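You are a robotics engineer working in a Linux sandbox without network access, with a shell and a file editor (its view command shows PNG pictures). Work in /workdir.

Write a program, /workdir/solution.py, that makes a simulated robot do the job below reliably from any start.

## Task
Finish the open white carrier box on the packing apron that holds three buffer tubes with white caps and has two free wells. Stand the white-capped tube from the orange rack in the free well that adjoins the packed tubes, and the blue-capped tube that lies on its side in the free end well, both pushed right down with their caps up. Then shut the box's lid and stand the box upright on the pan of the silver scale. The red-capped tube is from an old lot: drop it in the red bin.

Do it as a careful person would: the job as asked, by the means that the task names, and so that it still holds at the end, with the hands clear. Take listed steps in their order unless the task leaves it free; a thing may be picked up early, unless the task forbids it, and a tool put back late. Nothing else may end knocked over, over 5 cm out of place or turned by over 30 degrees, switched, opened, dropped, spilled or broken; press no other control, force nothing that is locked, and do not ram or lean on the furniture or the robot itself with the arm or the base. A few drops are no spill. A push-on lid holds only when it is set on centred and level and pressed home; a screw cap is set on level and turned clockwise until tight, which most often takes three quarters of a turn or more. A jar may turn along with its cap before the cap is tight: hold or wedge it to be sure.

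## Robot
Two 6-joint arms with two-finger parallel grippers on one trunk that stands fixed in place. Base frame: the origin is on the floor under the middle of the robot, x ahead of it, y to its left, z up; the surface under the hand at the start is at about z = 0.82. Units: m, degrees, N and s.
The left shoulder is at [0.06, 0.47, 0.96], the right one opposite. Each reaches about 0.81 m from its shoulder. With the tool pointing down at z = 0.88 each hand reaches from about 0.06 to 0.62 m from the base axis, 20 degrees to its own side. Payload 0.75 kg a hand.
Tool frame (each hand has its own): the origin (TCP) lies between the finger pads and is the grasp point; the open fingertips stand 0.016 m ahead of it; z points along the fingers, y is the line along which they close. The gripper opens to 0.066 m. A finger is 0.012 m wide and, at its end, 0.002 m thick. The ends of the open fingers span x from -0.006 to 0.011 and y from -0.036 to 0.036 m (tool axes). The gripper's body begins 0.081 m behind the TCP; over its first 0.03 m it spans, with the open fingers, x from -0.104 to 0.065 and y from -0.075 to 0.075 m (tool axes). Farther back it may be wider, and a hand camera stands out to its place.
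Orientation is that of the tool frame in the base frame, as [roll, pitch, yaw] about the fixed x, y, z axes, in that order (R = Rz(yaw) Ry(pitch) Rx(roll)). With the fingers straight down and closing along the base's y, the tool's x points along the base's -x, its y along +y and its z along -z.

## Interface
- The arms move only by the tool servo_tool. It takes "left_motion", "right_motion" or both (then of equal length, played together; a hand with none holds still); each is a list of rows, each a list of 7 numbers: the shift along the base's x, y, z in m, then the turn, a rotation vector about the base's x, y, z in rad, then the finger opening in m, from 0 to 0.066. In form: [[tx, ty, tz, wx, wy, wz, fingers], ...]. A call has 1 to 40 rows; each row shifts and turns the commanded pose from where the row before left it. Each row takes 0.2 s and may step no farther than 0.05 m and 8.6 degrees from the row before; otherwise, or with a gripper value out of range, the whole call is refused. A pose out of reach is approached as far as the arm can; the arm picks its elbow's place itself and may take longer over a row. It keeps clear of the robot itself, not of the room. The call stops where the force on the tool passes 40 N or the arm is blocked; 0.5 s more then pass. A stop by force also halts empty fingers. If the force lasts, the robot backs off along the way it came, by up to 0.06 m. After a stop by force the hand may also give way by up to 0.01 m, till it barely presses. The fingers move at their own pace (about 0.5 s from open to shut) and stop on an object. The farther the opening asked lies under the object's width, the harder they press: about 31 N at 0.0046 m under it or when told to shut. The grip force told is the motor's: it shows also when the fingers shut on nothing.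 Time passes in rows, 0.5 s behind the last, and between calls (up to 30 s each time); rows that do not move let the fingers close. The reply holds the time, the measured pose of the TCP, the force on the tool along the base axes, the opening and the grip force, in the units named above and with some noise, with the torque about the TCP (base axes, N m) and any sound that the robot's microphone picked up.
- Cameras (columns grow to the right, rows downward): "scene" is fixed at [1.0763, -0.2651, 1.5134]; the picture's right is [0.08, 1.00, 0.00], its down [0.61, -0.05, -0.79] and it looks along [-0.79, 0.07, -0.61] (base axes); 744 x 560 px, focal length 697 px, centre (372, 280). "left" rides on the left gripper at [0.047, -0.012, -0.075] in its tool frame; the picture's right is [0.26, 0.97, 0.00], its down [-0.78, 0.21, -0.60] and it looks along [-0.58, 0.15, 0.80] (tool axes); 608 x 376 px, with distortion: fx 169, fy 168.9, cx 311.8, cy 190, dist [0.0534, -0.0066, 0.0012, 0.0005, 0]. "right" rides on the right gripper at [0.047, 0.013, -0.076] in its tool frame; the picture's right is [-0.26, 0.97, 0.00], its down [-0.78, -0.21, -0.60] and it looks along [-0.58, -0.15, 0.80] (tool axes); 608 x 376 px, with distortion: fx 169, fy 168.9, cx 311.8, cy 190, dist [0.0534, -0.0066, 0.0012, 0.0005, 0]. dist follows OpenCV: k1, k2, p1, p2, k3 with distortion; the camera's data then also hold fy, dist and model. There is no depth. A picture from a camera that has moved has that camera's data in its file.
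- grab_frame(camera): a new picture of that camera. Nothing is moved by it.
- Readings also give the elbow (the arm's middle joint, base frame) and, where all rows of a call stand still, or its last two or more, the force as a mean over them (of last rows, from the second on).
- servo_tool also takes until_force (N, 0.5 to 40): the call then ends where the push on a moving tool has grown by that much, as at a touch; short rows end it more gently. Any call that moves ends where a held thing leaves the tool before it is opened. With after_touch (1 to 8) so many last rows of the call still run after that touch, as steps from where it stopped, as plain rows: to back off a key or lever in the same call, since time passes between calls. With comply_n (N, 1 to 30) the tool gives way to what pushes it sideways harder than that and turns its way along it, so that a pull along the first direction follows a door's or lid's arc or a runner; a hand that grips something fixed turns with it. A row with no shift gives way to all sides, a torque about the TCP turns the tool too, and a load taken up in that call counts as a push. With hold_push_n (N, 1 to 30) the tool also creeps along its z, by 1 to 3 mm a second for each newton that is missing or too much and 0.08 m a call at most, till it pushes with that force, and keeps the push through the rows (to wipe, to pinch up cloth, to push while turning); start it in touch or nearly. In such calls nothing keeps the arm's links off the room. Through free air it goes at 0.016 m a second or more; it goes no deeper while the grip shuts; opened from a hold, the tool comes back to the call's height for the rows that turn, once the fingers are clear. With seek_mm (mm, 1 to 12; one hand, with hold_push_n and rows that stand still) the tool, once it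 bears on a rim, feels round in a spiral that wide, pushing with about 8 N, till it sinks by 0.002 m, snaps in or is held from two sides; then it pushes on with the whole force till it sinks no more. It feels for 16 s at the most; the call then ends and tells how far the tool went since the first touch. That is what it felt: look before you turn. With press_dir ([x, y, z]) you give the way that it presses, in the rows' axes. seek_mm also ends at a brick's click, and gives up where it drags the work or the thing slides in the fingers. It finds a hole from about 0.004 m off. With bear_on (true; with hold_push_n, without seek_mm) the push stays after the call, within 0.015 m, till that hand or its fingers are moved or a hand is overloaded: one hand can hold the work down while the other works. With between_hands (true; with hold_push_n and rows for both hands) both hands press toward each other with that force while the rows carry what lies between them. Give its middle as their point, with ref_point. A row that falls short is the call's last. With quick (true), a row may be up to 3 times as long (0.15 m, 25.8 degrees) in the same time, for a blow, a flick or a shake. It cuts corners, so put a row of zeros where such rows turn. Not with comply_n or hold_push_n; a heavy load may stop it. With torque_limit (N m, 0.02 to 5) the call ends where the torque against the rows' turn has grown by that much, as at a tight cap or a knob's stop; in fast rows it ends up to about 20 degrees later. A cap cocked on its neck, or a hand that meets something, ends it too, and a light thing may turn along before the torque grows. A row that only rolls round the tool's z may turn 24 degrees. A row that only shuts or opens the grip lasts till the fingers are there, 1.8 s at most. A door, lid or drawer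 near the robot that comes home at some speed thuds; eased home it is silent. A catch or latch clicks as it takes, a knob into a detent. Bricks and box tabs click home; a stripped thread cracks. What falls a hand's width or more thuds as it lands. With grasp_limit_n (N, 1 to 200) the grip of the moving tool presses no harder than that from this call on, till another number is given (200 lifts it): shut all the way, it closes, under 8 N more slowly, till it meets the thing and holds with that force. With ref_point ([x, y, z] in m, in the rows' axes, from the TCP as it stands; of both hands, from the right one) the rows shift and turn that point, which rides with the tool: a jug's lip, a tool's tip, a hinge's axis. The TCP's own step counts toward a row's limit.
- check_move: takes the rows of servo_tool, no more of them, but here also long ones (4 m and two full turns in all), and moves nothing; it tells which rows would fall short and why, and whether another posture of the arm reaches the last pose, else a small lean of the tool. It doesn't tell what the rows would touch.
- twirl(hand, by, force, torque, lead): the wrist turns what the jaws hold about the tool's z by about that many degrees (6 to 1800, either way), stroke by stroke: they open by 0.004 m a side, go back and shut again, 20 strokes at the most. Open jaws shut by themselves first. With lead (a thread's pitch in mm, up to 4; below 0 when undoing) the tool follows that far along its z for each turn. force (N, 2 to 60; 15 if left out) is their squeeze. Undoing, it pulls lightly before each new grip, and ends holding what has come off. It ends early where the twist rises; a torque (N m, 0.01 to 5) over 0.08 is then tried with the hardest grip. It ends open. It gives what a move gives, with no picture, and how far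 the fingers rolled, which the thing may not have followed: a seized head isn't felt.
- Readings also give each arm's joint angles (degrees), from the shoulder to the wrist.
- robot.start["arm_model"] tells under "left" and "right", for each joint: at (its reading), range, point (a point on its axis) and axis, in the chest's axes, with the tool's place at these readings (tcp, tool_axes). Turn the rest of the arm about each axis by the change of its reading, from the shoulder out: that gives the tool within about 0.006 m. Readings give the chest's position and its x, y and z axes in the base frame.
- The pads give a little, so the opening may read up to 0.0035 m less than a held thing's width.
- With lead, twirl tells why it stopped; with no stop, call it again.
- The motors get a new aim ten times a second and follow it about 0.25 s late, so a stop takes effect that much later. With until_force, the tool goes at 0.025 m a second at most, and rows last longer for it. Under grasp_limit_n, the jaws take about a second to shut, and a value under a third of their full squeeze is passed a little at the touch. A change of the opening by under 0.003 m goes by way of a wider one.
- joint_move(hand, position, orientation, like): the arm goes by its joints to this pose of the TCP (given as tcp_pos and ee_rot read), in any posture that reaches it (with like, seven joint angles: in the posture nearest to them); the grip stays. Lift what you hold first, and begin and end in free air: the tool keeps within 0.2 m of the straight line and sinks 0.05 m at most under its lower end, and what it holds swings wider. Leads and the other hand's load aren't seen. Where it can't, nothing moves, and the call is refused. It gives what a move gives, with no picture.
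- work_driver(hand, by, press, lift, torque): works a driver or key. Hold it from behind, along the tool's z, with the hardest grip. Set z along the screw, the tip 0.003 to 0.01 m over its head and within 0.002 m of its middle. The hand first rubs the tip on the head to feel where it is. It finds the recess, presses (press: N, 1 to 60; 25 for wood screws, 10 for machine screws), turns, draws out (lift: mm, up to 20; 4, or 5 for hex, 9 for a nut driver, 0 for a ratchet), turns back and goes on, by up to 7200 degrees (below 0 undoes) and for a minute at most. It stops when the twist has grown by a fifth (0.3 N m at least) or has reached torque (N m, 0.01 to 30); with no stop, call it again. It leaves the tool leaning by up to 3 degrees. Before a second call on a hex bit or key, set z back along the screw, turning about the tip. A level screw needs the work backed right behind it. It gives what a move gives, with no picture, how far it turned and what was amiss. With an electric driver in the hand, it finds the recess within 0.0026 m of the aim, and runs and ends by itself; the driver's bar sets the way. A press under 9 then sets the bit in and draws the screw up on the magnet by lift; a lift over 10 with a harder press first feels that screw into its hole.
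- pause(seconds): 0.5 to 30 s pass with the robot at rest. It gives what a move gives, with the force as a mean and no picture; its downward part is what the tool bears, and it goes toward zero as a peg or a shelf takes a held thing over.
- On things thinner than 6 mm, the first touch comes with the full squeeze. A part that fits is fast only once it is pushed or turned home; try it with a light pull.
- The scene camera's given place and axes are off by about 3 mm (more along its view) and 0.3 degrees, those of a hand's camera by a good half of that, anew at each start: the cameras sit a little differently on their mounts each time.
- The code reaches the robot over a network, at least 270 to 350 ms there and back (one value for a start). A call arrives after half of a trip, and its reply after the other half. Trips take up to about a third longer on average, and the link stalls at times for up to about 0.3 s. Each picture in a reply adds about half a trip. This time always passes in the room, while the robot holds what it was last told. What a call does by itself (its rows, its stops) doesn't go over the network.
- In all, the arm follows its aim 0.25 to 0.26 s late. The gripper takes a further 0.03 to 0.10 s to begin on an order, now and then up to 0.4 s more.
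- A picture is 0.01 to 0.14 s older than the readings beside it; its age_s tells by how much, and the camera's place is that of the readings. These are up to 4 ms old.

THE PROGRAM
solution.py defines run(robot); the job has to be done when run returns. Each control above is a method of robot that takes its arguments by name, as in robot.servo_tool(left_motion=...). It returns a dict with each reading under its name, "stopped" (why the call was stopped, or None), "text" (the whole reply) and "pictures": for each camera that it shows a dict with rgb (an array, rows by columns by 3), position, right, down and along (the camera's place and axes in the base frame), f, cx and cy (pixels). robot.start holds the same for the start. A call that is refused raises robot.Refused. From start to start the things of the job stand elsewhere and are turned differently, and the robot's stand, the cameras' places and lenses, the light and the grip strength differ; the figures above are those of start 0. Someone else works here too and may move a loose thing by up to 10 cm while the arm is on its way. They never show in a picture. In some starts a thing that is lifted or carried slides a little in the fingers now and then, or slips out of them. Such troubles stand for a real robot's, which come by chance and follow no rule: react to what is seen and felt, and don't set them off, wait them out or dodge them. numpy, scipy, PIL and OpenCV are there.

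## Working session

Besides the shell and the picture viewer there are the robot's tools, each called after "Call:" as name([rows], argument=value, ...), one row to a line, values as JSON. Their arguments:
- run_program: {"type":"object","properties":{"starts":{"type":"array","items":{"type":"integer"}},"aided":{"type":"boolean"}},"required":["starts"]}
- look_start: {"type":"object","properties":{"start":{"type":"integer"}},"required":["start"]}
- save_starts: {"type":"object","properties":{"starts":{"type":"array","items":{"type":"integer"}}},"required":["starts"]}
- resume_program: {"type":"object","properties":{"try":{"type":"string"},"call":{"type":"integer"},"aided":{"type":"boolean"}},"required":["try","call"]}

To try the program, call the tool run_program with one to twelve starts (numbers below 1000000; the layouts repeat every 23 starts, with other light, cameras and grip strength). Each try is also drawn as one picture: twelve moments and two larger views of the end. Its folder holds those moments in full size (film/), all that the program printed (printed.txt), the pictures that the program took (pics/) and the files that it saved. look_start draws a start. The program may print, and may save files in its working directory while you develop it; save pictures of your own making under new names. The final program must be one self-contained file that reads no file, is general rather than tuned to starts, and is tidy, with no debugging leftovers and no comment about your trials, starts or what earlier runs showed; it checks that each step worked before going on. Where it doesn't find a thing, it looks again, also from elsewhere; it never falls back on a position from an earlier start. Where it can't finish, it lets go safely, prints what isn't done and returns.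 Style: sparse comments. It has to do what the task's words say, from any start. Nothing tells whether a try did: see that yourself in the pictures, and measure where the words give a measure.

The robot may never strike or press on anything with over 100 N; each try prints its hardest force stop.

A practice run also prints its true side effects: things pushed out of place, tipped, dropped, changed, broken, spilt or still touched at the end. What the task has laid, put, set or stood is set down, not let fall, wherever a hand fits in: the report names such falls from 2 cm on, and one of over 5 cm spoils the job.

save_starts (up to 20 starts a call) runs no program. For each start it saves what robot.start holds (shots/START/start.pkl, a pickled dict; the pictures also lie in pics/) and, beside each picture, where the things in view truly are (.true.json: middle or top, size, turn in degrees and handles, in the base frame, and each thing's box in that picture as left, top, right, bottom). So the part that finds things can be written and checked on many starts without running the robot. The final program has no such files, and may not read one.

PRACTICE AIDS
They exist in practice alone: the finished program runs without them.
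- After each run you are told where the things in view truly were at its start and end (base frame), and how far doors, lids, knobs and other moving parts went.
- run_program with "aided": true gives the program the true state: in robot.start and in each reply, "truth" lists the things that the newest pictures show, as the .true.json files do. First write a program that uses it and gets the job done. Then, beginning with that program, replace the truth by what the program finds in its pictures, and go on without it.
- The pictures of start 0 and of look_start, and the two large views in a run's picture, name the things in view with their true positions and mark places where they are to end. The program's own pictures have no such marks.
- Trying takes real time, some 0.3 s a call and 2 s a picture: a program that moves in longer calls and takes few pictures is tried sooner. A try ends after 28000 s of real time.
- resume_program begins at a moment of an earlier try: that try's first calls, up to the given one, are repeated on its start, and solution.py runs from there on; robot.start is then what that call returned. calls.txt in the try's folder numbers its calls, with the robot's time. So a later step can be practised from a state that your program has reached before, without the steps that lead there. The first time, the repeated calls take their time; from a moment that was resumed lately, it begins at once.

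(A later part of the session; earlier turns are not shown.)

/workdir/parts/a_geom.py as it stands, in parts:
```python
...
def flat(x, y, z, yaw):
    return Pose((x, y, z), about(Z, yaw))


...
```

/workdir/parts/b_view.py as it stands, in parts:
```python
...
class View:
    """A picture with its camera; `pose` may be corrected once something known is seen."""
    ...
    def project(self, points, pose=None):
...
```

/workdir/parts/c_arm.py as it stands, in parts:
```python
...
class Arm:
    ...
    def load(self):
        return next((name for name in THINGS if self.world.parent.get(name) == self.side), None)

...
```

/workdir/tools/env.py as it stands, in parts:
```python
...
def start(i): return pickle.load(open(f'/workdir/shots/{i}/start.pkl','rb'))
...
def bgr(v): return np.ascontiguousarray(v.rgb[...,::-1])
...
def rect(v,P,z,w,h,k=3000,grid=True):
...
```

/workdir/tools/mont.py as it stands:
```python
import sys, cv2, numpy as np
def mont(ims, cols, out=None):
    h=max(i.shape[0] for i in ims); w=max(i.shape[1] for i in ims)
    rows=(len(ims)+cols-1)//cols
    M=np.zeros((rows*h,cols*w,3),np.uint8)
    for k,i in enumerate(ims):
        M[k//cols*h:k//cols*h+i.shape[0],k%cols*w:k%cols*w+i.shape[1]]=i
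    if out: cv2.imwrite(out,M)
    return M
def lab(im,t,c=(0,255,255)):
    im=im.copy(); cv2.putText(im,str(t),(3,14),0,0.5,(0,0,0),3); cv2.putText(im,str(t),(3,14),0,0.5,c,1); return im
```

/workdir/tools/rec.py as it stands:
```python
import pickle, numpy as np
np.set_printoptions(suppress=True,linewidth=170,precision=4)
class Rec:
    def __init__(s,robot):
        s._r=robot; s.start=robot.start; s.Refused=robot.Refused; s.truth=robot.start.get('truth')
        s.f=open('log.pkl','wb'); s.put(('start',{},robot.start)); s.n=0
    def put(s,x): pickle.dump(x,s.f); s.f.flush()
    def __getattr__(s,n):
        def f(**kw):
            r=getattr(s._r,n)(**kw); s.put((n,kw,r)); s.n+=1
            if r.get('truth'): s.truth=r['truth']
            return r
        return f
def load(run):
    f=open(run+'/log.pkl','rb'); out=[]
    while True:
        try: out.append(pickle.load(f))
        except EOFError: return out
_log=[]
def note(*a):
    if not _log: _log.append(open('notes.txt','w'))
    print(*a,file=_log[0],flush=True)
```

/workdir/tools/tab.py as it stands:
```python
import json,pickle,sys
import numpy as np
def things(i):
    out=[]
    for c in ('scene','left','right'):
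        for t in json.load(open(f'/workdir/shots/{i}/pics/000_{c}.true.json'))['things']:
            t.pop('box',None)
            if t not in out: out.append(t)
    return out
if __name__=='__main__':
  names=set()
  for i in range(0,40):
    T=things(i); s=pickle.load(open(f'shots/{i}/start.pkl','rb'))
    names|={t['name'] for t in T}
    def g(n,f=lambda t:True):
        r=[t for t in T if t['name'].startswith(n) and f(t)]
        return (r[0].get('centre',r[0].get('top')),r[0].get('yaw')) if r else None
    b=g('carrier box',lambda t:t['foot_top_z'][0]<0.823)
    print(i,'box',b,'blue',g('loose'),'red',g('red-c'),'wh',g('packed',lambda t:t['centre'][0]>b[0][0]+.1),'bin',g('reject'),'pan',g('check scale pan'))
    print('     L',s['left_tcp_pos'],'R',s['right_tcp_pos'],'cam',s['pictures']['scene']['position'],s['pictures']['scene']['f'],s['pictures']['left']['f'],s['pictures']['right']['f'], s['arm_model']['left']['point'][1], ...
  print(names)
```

```bash
cd /workdir && grep -v "  see" runs/017_start2/notes.txt | cut -c1-200 | head -120; echo; grep -v "  see" runs/017_start20/notes.txt | cut -c1-200
```

```text
HUNT 0 s rack 0.66 (0.641 -0.222 86) | 0.66 (0.641 -0.222 -94) | 0.34 (0.637 -0.273 86) | 0.34 (0.637 -0.273 -94)
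FOUND rack [ 0.6409 -0.2187  0.82  ] 86 3s
HUNT 0 s bin 0.50 (0.290 -0.433 28) | 0.40 (0.289 -0.431 -152) | 0.28 (0.265 -0.426 -62) | 0.22 (0.265 -0.426 118)
FOUND bin [ 0.2888 -0.4315  0.82  ] 28 2s
HUNT 0 s scale 0.43 (0.561 0.420 180) | 0.36 (0.597 0.577 0) | 0.30 (0.130 -0.551 -180) | 0.26 (0.631 0.235 0)
PLAN look there 0.66 ['left', '']
    route r 0 0.055 [0.095 0.095]
    route l 0 0.055 [0.095 0.095]
HUNT 3 l scale 0.19 (0.669 0.374 -94) | 0.18 (0.665 0.359 -96) | 0.17 (0.542 0.558 85) | 0.14 (0.706 0.433 -92)
PLAN look there inf ['left', '']
PLAN look there 0.21 ['right', '']
    route l 0 0.055 [0.095 0.095]
    route r 0 0.055 [0.095 0.095]
HUNT 6 r scale 0.28 (0.124 -0.536 180) | 0.16 (0.250 -0.440 -0) | 0.15 (0.242 -0.586 -91) | 0.15 (0.250 -0.457 -1)
PLAN look there 1.25 ['left', '']
    route r 0 0.055 [0.095 0.095]
    route l 0 0.055 [0.095 0.095]
HUNT 9 l scale 0.34 (0.557 -0.090 -93) | 0.32 (0.549 -0.089 -95) | 0.31 (0.582 -0.046 -7) | 0.30 (0.553 -0.082 176)
PLAN look there 1.73 ['right', '']
    route l 0 0.055 [0.095 0.095]
    route r 0 0.055 [0.095 0.095]
HUNT 12 r scale 0.26 (0.485 -0.050 -179) | 0.24 (0.508 -0.049 179) | 0.15 (0.588 -0.020 -0) | 0.13 (0.475 -0.056 -173)
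PLAN look there 1.70 ['right', '']
    route r 0 0.055 [0.095 0.095]
HUNT 14 r scale 0.30 (0.494 -0.038 90) | 0.17 (0.593 -0.045 -0) | 0.14 (0.610 -0.046 0) | 0.10 (0.601 -0.008 26)
PLAN look there 0.30 ['left', '']
    route r 0 0.055 [0.095 0.095]
    route l 0 0.055 [0.095 0.095]
HUNT 17 l scale 0.32 (0.680 0.130 -93) | 0.22 (0.619 0.204 -5) | 0.22 (0.724 0.128 -92) | 0.21 (0.616 0.235 -93)
PLAN look there 2.90 ['left', '']
    route l 0 0.055 [0.095 0.095]
STOPPED left 18 stopped in row 7 (left hand): the force on the tool passed its limit at 40 N (the readings are from after the stop); the commanded pose is now the measured one 0.0662 [ 0.9 -2.8  3.1] 
    route l 0 0.035 [0.095 0.095]
STOPPED left 19 stopped in row 6 (left hand): the force on the tool passed its limit at 47 N (the readings are from after the stop); the commanded pose is now the measured one 0.0662 [ 1.  -0.7  3.7] 
    route l 0 0.015 [0.095 0.095]
STOPPED left 20 stopped in row 3 (left hand): the force on the tool passed its limit at 48 N (the readings are from after the stop); the commanded pose is now the measured one 0.0662 [ 0.9 -2.2  6.4] 
PLAN look there 0.30 ['right', '']
    route l 0 0.055 [0.095 0.095]
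    route r 0 0.055 [0.095 0.095]
HUNT 23 r scale 0.28 (0.669 -0.220 177) | 0.27 (0.663 -0.220 -4) | 0.23 (0.658 -0.207 87) | 0.21 (0.662 -0.209 -2)
PLAN look there 1.81 ['right', '']
    route r 0 0.055 [0.095 0.095]
HUNT 25 r scale 0.21 (0.620 -0.216 176) | 0.14 (0.680 -0.220 177) | 0.12 (0.671 -0.233 159) | 0.11 (0.675 -0.245 169)
PLAN look there 0.16 ['left', '']
    route r 0 0.055 [0.095 0.095]
    route l 0 0.055 [0.095 0.095]
HUNT 28 l scale 0.22 (0.718 0.486 -90) | 0.16 (0.783 0.520 -4) | 0.15 (0.736 0.412 -105) | 0.14 (0.752 0.551 33)
PLAN look there 0.15 ['right', '']
    route l 0 0.055 [0.095 0.095]
    route r 0 0.055 [0.095 0.095]
HUNT 31 r scale 0.29 (0.494 -0.374 175) | 0.29 (0.671 -0.655 -90) | 0.22 (0.499 -0.378 174) | 0.22 (0.357 -0.246 90)
PLAN look there 0.14 ['right', '']
    route r 0 0.055 [0.092 0.095]
HUNT 33 r scale 0.21 (0.497 -0.373 176) | 0.18 (0.496 -0.396 175) | 0.15 (0.447 -0.368 175) | 0.14 (0.497 -0.388 174)
PLAN look there 1.90 ['right', '']
    route r 0 0.055 [0.095 0.095]
HUNT 35 r scale 
PLAN look there 2.16 ['left', '']
    route r 0 0.055 [0.095 0.095]
    route l 0 0.055 [0.095 0.095]
HUNT 38 l scale 0.27 (0.715 0.259 -4) | 0.21 (0.467 -0.054 176) | 0.20 (0.698 0.287 20) | 0.20 (0.652 -0.067 -5)
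PLAN look there 0.94 ['left', '']
    route l 0 0.055 [0.095 0.095]
HUNT 40 l scale 0.26 (0.683 0.256 177) | 0.26 (0.537 0.219 176) | 0.24 (0.669 0.141 -95) | 0.22 (0.728 0.137 -97)
PLAN look there 1.09 ['right', '']
    route l 0 0.055 [0.095 0.095]
    route r 0 0.055 [0.095 0.095]
HUNT 43 r scale 0.38 (0.500 -0.383 175) | 0.28 (0.673 -0.220 176) | 0.25 (0.665 -0.220 -4) | 0.24 (0.664 -0.208 87)
PLAN look there 0.44 ['left', '']
    route r 0 0.055 [0.095 0.095]
    route l 0 0.055 [0.095 0.095]
HUNT 46 l scale 0.44 (0.517 0.213 176) | 0.36 (0.517 0.206 176) | 0.34 (0.518 0.224 177) | 0.29 (0.619 0.221 -4)
PLAN look there 0.41 ['left', '']
    route l 0 0.055 [0.095 0.095]
HUNT 48 l scale 0.30 (0.539 0.219 177) | 0.28 (0.535 0.217 176) | 0.27 (0.494 0.220 176) | 0.19 (0.655 0.255 -4)
PLAN look there 0.44 ['right', '']
    route l 0 0.055 [0.095 0.095]
    route r 0 0.055 [0.095 0.095]
HUNT 51 r scale 0.31 (0.496 -0.376 175) | 0.22 (0.670 -0.248 -3) | 0.19 (0.565 -0.399 -5) | 0.18 (0.564 -0.259 175)
FAILED scale the scale is nowhere to be seen
HUNT 51 l box 0.51c0.33 (0.405 0.029 175) | 0.49c0.84 (0.400 0.029 -4) | 0.48c0.05 (0.441 0.027 176) | 0.45c0.06 (0.423 0.028 176)
PLAN look there 1.24 ['left', '']
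    route r 0 0.055 [0.095 0.095]
    route l 0 0.055 [0.095 0.095]
HUNT 54 l box 0.53c0.80 (0.402 0.032 -4) | 0.46c0.37 (0.402 0.032 175) | 0.39c0.81 (0.402 0.033 -4) | 0.29c0.63 (0.396 0.017 -4)
FOUND box [0.4    0.0329 0.82  ] -4 12s
HUNT 54 l spare box 0.46c0.11 (0.396 0.030 175) | 0.44c0.11 (0.396 0.030 175) | 0.36c0.10 (0.393 0.001 86) | 0.36c0.11 (0.539 0.134 114)
PLAN look there 0.76 ['left', '']
    route l 0 0.015 [0.042 0.055]
HUNT 56 l spare box 0.45c0.41 (0.400 0.033 176) | 0.40c0.16 (0.395 0.035 176) | 0.20c0.64 (0.398 0.017 -4) | 0.19c0.05 (0.392 0.002 177)
PLAN look there 0.87 ['left', '']
    route l 0 0.010 [0.049 0.051]
HUNT 58 l spare box 0.47c0.84 (0.400 0.032 -2) | 0.43c0.83 (0.401 0.032 -2) | 0.40c0.39 (0.399 0.032 177) | 0.32c0.16 (0.414 0.033 179)
HUNT 58 l spare box 0.53c0.31 (0.389 0.034 176) | 0.52c0.31 (0.389 0.030 176) | 0.51c0.71 (0.389 0.035 -4) | 0.36c0.12 (0.392 -0.004 177)
HUNT 58 r spare box 0.39c0.06 (0.395 0.023 -0) | 0.36c0.05 (0.395 0.019 -1) | 0.32c0.25 (0.394 0.014 180) | 0.26c0.05 (0.395 0.037 -0)
HUNT 58 l spare box 0.30c0.11 (0.701 0.413 176) | 0.27c0.09 (0.697 0.371 178) | 0.26c0.09 (0.685 0.372 179) | 0.24c0.27 (0.733 0.611 117)
PLAN look there 2.11 ['left', '']
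    route l 0.02 0.020 [0.051 0.095]
STOPPED left 59 stopped in row 16 (left hand): the force on the tool passed its limit at 48 N (the readings are from after the stop); the commanded pose is now the measured one 0.0662 [ 8.1 -6.6  4.6]
    route l 0 0.035 [0.095 0.095]
STOPPED left 60 stopped in row 6 (left hand): the force on the tool passed its limit at 46 N (the readings are from after the stop); the commanded pose is now the measured one 0.0662 [-8.4  5.3 -3.9] 
    route l 0 0.015 [0.095 0.095]
STOPPED left 61 stopped in row 6 (left hand): the force on the tool passed its limit at 49 N (the readings are from after the stop); the commanded pose is now the measured one 0.0662 [ 5.7 -5.1  3.1] 
HUNT 61 r spare box 0.27c0.08 (0.455 -0.401 176) | 0.27c0.07 (0.602 -0.559 96) | 0.24c0.08 (0.300 -0.487 117) | 0.24c0.02 (0.581 -0.563 158)
PLAN look there 0.23 ['right', '']
    route l 0 0.055 [0.095 0.095]
STOPPED left 62 stopped in row 4 (left hand): the force on the tool passed its limit at 40 N (the readings are from after the stop); the commanded pose is now the measured one 0.0662 [-17.   12.   -1.
    route l 0 0.035 [0.095 0.095]
    route r 0 0.055 [0.095 0.095]
HUNT 65 r spare box 0.35c0.05 (0.471 -0.393 176) | 0.33c0.06 (0.471 -0.394 175) | 0.30c0.06 (0.473 -0.382 175) | 0.21c0.04 (0.502 -0.398 176)
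HUNT 65 l spare box 0.33c0.03 (0.654 0.201 -59) | 0.27c0.04 (0.554 -0.054 174) | 0.26c0.17 (0.498 -0.023 -4) | 0.25c0.06 (0.549 -0.050 -4)
PLAN look there 2.10 ['left', '']
    route r 0 0.055 [0.095 0.095]
    route l 0 0.055 [0.095 0.095]
STOPPED left 67 stopped in row 18 (left hand): the force on the tool passed its limit at 47 N (the readings are from after the stop); the commanded pose is now the measured one 0.064 [0.8 1.5 4. ] Non
    route l 0 0.035 [0.095 0.095]
STOPPED left 68 stopped in row 4 (left hand): the force on the tool passed its limit at 64 N (the readings are from after the stop); the commanded pose is now the measured one 0.0642 [-6.2  4.4  2.7] 
    route l 0 0.015 [0.095 0.095]
STOPPED left 69 stopped in row 4 (left hand): the force on the tool passed its limit at 49 N (the readings are from after the stop); the commanded pose is now the measured one 0.0646 [-4.6  1.7  1.4] 
HUNT 69 l spare box 0.37c0.09 (0.565 0.211 176) | 0.33c0.18 (0.690 0.198 -93) | 0.31c0.07 (0.629 0.161 175) | 0.31c0.12 (0.564 0.193 176)

HUNT 0 s rack 0.41 (0.649 0.086 87) | 0.40 (0.649 0.086 -94) | 0.24 (0.647 0.112 -94) | 0.20 (0.606 0.052 174)
FOUND rack [0.6508 0.0845 0.82  ] 86 2s
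HUNT 0 s bin 0.62 (0.305 -0.182 35) | 0.54 (0.305 -0.182 -145) | 0.44 (0.278 -0.176 -55) | 0.38 (0.310 -0.153 125)
FOUND bin [ 0.3059 -0.1827  0.82  ] 35 2s
HUNT 0 s scale 0.31 (0.667 0.083 -11) | 0.30 (0.507 -0.072 172) | 0.30 (0.678 0.088 180) | 0.29 (0.543 -0.078 -4)
PLAN look there 4.51 ['left', '']
    route r 0 0.055 [0.095 0.095]
    route l 0 0.055 [0.095 0.095]
HUNT 3 l scale 0.23 (0.681 0.081 -4) | 0.20 (0.684 0.082 -1) | 0.17 (0.669 0.083 -3) | 0.12 (0.683 0.083 -0)
PLAN look there 1.28 ['right', '']
    route l 0 0.055 [0.095 0.095]
    route r 0 0.055 [0.095 0.095]
HUNT 6 r scale 0.26 (0.505 -0.092 175) | 0.26 (0.506 -0.075 175) | 0.22 (0.502 -0.080 176) | 0.20 (0.501 -0.099 174)
PLAN look there 5.49 ['left', '']
    route r 0 0.055 [0.095 0.095]
    route l 0 0.055 [0.095 0.095]
HUNT 9 l scale 0.27 (0.637 0.084 177) | 0.14 (0.661 0.039 -165) | 0.13 (0.684 0.086 -179) | 0.13 (0.654 0.083 177)
PLAN look there 1.07 ['left', '']
    route l 0 0.055 [0.095 0.095]
HUNT 11 l scale 0.50 (0.351 0.066 0) | 0.36 (0.664 0.080 -3) | 0.34 (0.671 0.078 -6) | 0.29 (0.649 0.008 -95)
PLAN look there 0.25 ['left', '']
    route l 0 0.055 [0.095 0.095]
HUNT 13 l scale 0.52 (0.351 0.067 -0) | 0.25 (0.220 0.027 139) | 0.24 (0.220 0.014 149) | 0.22 (0.234 0.066 106)
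FOUND scale [0.3497 0.0666 0.82  ] -0 19s
HUNT 13 l box 0.48c0.03 (0.505 -0.062 175) | 0.47c0.69 (0.402 0.327 1) | 0.42c0.26 (0.401 0.327 -179) | 0.33c0.21 (0.336 -0.216 109)
PLAN look there 0.28 ['left', '']
    route l 0 0.055 [0.095 0.095]
HUNT 15 l box 0.64c0.55 (0.400 0.330 -0) | 0.40c0.24 (0.399 0.330 -179) | 0.37c0.41 (0.400 0.314 -0) | 0.33c0.42 (0.400 0.345 -0)
FOUND box [0.4002 0.3296 0.82  ] -0 11s
HUNT 15 l spare box 0.49c0.01 (0.516 -0.063 176) | 0.48c0.26 (0.394 0.312 178) | 0.46c0.62 (0.394 0.311 -2) | 0.44c0.11 (0.336 -0.212 120)
PLAN look there 2.07 ['right', '']
    route l 0 0.018 [0.031 0.095]
    route r 0 0.055 [0.095 0.095]
HUNT 18 r spare box 0.43c0.16 (0.472 -0.082 175) | 0.37c0.13 (0.473 -0.077 175) | 0.28c0.13 (0.474 -0.058 175) | 0.22c0.15 (0.488 -0.080 -5)
FOUND spare box [ 0.4726 -0.0826  0.826 ] 175 10s
PLAN look there 5.85 ['left', '']
    route r 0 0.021 [0.046 0.095]
    route l 0 0.035 [0.095 0.075]
hole 0.13459309150816665 5.5537014 0.011685874 True
hole 0.08729353319563288 5.512615 0.059828803 True
hole 0.2189841387996831 5.3491735 0.052489057 True
hole 0.16121735152789052 5.321434 0.5648381 True
hole 0.2522596980787119 5.1085396 0.08088246 True
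hole 0.12915340823572585 5.0973244 0.5921253 True
hole 0.13364811957592257 4.632051 0.17504364 True
hole 0.1631896776503964 4.278721 0.839378 True
hole 0.22258668482643423 5.221048 0.17808427 True
hole 0.5132688764132668 5.586658 0.0022022212 True
FOUND white-capped tube [0.6412 0.138  0.8655] -54 1s
HUNT 21 s blue-capped tube 0.45 (0.439 0.158 -79) | 0.36 (0.682 0.155 167) | 0.34 (0.579 -0.078 -100) | 0.34 (0.572 -0.092 103)
PLAN look there 0.18 ['left', '']
    route l 0 0.005 [0.053 0.055]
HUNT 23 l blue-capped tube 0.51 (0.436 0.157 -83) | 0.26 (0.432 0.196 97) | 0.26 (0.436 0.158 98) | 0.10 (0.434 0.159 -171)
FOUND blue-capped tube [0.4365 0.1573 0.8265] -83 3s
HUNT 23 s red-capped tube 0.52 (0.327 -0.286 123) | 0.48 (0.403 -0.234 127) | 0.34 (0.328 -0.294 -56) | 0.34 (0.422 -0.260 -58)
PLAN look there 263.02 ['right', '']
PLAN look there 0.35 ['right', '']
    route l 0 0.023 [0.041 0.095]
    route r 0 0.004 [0.095 0.035]
HUNT 26 r red-capped tube 0.26 (0.367 -0.217 24) | 0.21 (0.365 -0.217 45) | 0.16 (0.377 -0.208 35) | 0.16 (0.367 -0.216 -150)
HUNT 26 l red-capped tube 0.33 (0.421 -0.291 -59) | 0.31 (0.404 -0.262 117) | 0.31 (0.350 -0.271 -149) | 0.29 (0.376 -0.251 43)
PLAN look there 0.06 ['right', '']
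    route r 0 0.006 [0.034 0.054]
HUNT 28 r red-capped tube 
PLAN look there 0.03 ['right', '']
    route r 0 0.004 [0.051 0.038]
HUNT 30 r red-capped tube 
PLAN look there 164.61 ['right', '']
PLAN look there 0.30 ['left', '']
    route r 0 0.015 [0.038 0.095]
    route l 0 0.050 [0.095 0.09 ]
HUNT 33 l red-capped tube 0.23 (0.738 0.144 -10) | 0.22 (0.660 0.130 -26) | 0.21 (0.709 0.148 174) | 0.20 (0.661 0.129 -179)
PLAN look there 0.30 ['right', '']
    route l 0 0.052 [0.085 0.095]
    route r 0 0.055 [0.095 0.095]
HUNT 36 r red-capped tube 0.48 (0.333 -0.136 -57) | 0.46 (0.382 -0.208 -56) | 0.44 (0.359 -0.174 122) | 0.42 (0.372 -0.192 -53)
PLAN look there 238.93 ['right', '']
PLAN look there 0.11 ['right', '']
    route r 0 0.004 [0.095 0.03 ]
HUNT 38 r red-capped tube 0.33 (0.377 -0.214 33) | 0.33 (0.362 -0.179 -51) | 0.29 (0.353 -0.167 -49) | 0.27 (0.367 -0.221 34)
PLAN look there 46.07 ['right', '']
PLAN look there 0.15 ['left', '']
    route r 0.02 0.001 [0.03  0.095]
    route l 0 0.052 [0.095 0.092]
HUNT 41 l red-capped tube 
PLAN look there 0.15 ['right', '']
    route l 0 0.055 [0.09  0.095]
    route r 0 0.055 [0.095 0.095]
HUNT 44 r red-capped tube 0.38 (0.321 -0.250 -141) | 0.36 (0.366 -0.144 -58) | 0.30 (0.363 -0.210 -95) | 0.29 (0.364 -0.183 -97)
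PLAN look there 7551.03 ['right', '']
PLAN look there 0.39 ['right', '']
    route r 0.04 0.004 [0.095 0.028]
HUNT 46 r red-capped tube 0.29 (0.347 -0.170 -53) | 0.27 (0.369 -0.200 -53) | 0.27 (0.367 -0.197 123) | 0.23 (0.347 -0.169 124)
PLAN look there 1.85 ['right', '']
    route r 0.065 0.005 [0.027 0.054]
HUNT 48 r red-capped tube 0.48 (0.557 -0.090 -17) | 0.23 (0.707 0.029 -118) | 0.22 (0.707 0.032 165) | 0.19 (0.555 -0.091 -179)
PLAN look there 2.33 ['right', '']
    route r 0.02 0.003 [0.053 0.033]
HUNT 50 r red-capped tube 0.58 (0.554 -0.092 -17) | 0.16 (0.554 -0.092 177) | 0.14 (0.555 -0.093 -139) | 0.14 (0.555 -0.092 63)
FOUND red-capped tube [ 0.5543 -0.0924  0.8286] -17 26s
```

```bash
cd /workdir && python - <<'E'
exec(open('tools/env.py').read())
L=load('runs/017_start2')
for k,(n,kw,r) in enumerate(L):
    if r.get('stopped'): 
        s='left' if 'left_motion' in kw else 'right'
        print(k,s,r[s+'_tcp_pos'],r[s+'_ee_rot'],r[s+'_joint angles'],r[s+'_elbow'],r[s+'_ft_force'],r.get('heard'))
fs=sorted(glob.glob('runs/017_start2/hunt/*scale*'))
print(len(fs))
mont([cv2.resize(cv2.imread(f),(608,376)) for f in [fs[i] for i in (0,3,6,7,8,9,10,11,12)]],3,'v/a.png')
E
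```

```text
18 left [0.4856, 0.1855, 0.9839] [-169.9, 5.2, -179.8] [31.5, 24.6, 0.0, 70.8, 6.1, 75.0, 30.1] [0.2124, 0.376, 1.2064] [0.9, -2.8, 3.1] None
19 left [0.5414, 0.172, 0.986] [-168.5, 15.4, 177.5] [30.7, 30.1, 0.0, 62.8, 3.3, 68.3, 25.8] [0.2353, 0.3688, 1.1875] [1.0, -0.7, 3.7] None
20 left [0.543, 0.1705, 0.9864] [-168.0, 15.0, 180.0] [30.8, 30.5, 0.0, 61.9, 3.1, 68.7, 28.5] [0.2358, 0.367, 1.1874] [0.9, -2.2, 6.4] None
59 left [0.5421, 0.1397, 0.9702] [-166.7, 19.4, 178.6] [34.0, 31.3, 0.0, 64.8, 1.3, 60.6, 29.9] [0.232, 0.3546, 1.1867] [8.1, -6.6, 4.6] None
60 left [0.5416, 0.1396, 0.9688] [-162.7, 18.8, -179.6] [32.9, 30.3, 0.0, 67.3, 5.3, 57.6, 28.6] [0.2286, 0.3606, 1.1883] [-8.4, 5.3, -3.9] None
61 left [0.5431, 0.1374, 0.9705] [-160.1, 17.9, -177.3] [32.3, 30.2, 0.0, 67.6, 7.8, 56.7, 29.0] [0.2325, 0.3629, 1.1908] [5.7, -5.1, 3.1] None
62 left [0.5346, 0.1474, 0.9768] [-161.2, 18.3, -179.5] [31.9, 27.6, 0.0, 70.4, 7.8, 57.0, 26.5] [0.2247, 0.3676, 1.1964] [-17.0, 12.0, -1.8] None
67 left [0.6162, 0.2852, 1.0031] [-178.4, 29.9, 164.5] [18.3, 26.6, 0.0, 68.3, 0.2, 55.3, 2.3] [0.2367, 0.4098, 1.2024] [0.8, 1.5, 4.0] None
68 left [0.6215, 0.2859, 1.0058] [179.2, 31.6, 161.2] [18.3, 26.6, 0.0, 68.4, -0.7, 53.5, 0.0] [0.2367, 0.4098, 1.2024] [-6.2, 4.4, 2.7] None
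69 left [0.6239, 0.2866, 1.0074] [177.8, 31.9, 159.1] [18.3, 26.7, 0.0, 68.0, -1.1, 53.3, -1.5] [0.2387, 0.4107, 1.2016] [-4.6, 1.7, 1.4] None
70 left [0.5918, 0.2894, 0.9988] [-176.3, 25.5, -178.7] [20.8, 24.4, 0.0, 71.2, -6.8, 59.4, 23.4] [0.227, 0.4065, 1.2068] [-2.7, 1.7, 0.5] None
71 left [0.5895, 0.2894, 0.9972] [-175.1, 24.9, -176.8] [20.7, 24.2, 0.0, 71.8, -6.1, 59.3, 24.8] [0.2247, 0.4077, 1.2114] [-1.1, 3.0, -0.4] None
72 left [0.5893, 0.2895, 0.9976] [-175.6, 24.7, -177.1] [20.8, 24.4, 0.0, 71.4, -6.5, 59.9, 24.8] [0.2247, 0.4077, 1.2114] [-2.3, 2.5, 0.8] None
73 left [0.5987, 0.2889, 1.0017] [-178.5, 26.0, 175.6] [20.5, 25.6, 0.0, 69.0, -6.4, 60.2, 17.7] [0.2321, 0.4074, 1.2065] [10.5, -2.6, 9.1] None
74 left [0.6057, 0.2896, 1.0049] [178.7, 26.6, 169.2] [20.2, 26.6, 0.0, 67.0, -6.2, 60.5, 11.4] [0.2351, 0.408, 1.2007] [4.2, 1.1, 8.1] None
75 left [0.6089, 0.2906, 1.0062] [177.4, 27.0, 166.6] [20.0, 26.8, 0.0, 66.4, -6.4, 60.4, 9.1] [0.2383, 0.4048, 1.1987] [13.2, -3.1, 8.9] None
76 left [0.6147, 0.2911, 1.0087] [175.4, 28.8, 162.8] [19.9, 26.7, 0.0, 66.8, -6.9, 58.2, 6.0] [0.2397, 0.4059, 1.1974] [1.6, 1.4, 6.1] None
77 left [0.6186, 0.2914, 1.0103] [174.1, 29.7, 160.2] [19.7, 26.7, 0.0, 66.8, -7.0, 57.0, 3.8] [0.2397, 0.4059, 1.1974] [-3.6, 1.0, 0.7] None
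78 left [0.6218, 0.2913, 1.0119] [172.9, 30.4, 158.2] [19.7, 26.8, 0.0, 66.6, -7.3, 56.2, 2.2] [0.2372, 0.4068, 1.1996] [-10.5, 7.5, 3.3] None
19
```

View /workdir/v/a.png

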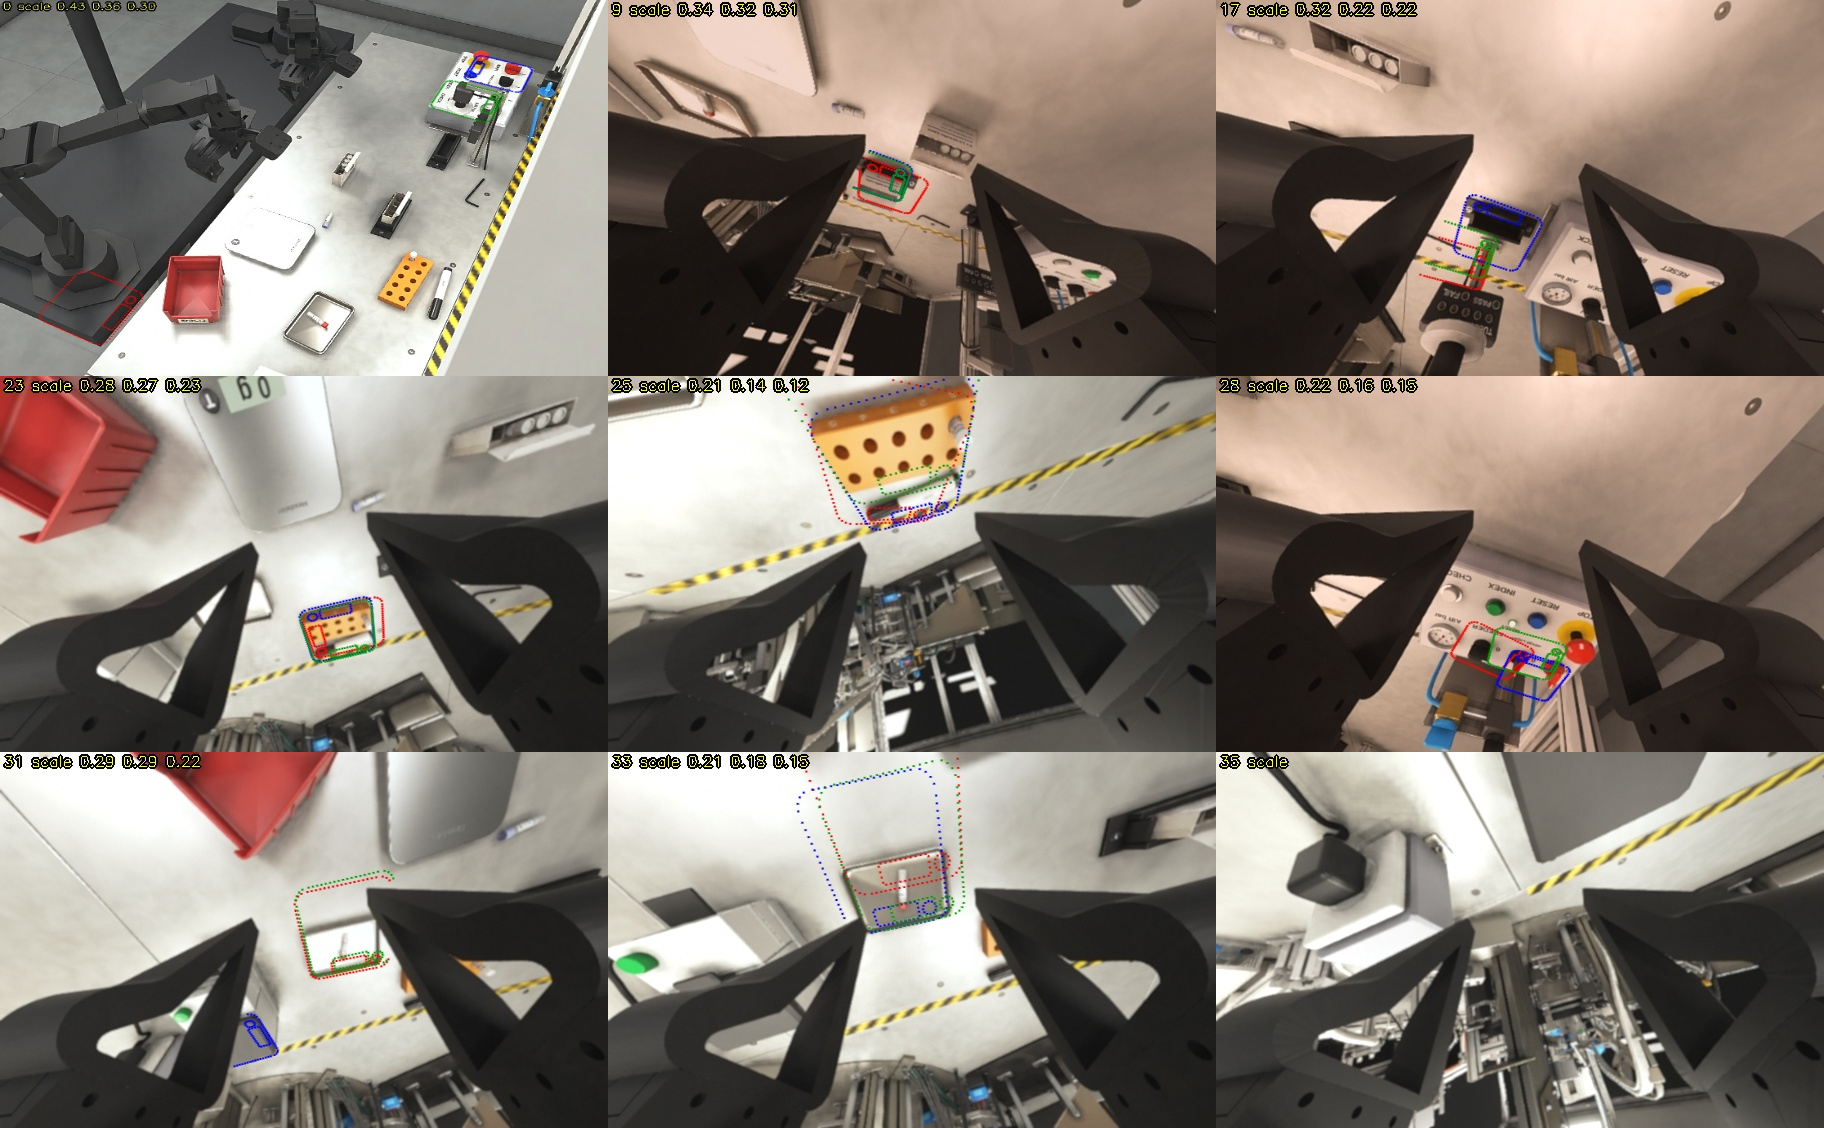

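```bash
cd /workdir && python - <<'E'
exec(open('tools/env.py').read())
from tab import things
def BY(i): return [t['top'] for t in things(i) if t['name']=='check scale pan'][0][1]+.26
ims=[]
for i in (2,3,4,6,8,10):
    v=View(start(i)['pictures']['scene']); by=BY(i); im=bgr(v).copy()
    for z in (.82,.92,1.02,1.12):
        for x in (.5,.55,.6,.65,.7):
            u=v.project(np.array([x,by+.18,z])); cv2.circle(im,tuple(np.round(u).astype(int)),2,(0,0,255) if x==.55 else (255,0,0),-1)
    c=v.project(np.array([.58,by+.18,.95])); M=np.array([[2,0,300-2*c[0]],[0,2,300-2*c[1]]])
    ims.append(lab(cv2.warpAffine(im,M,(600,600),flags=cv2.INTER_CUBIC),f'{i} by {by:.2f}'))
mont(ims,3,'v/a.png')
ims=[]
for i in (0,3,12,20):
    v=View(start(i)['pictures']['scene']); by=BY(i)
    ims.append(rect(v,flat(.55,by-.08,.826,0),0,.15,.16,3000))
mont(ims,4,'v/b.png')
E
```

```text
(no output)
```

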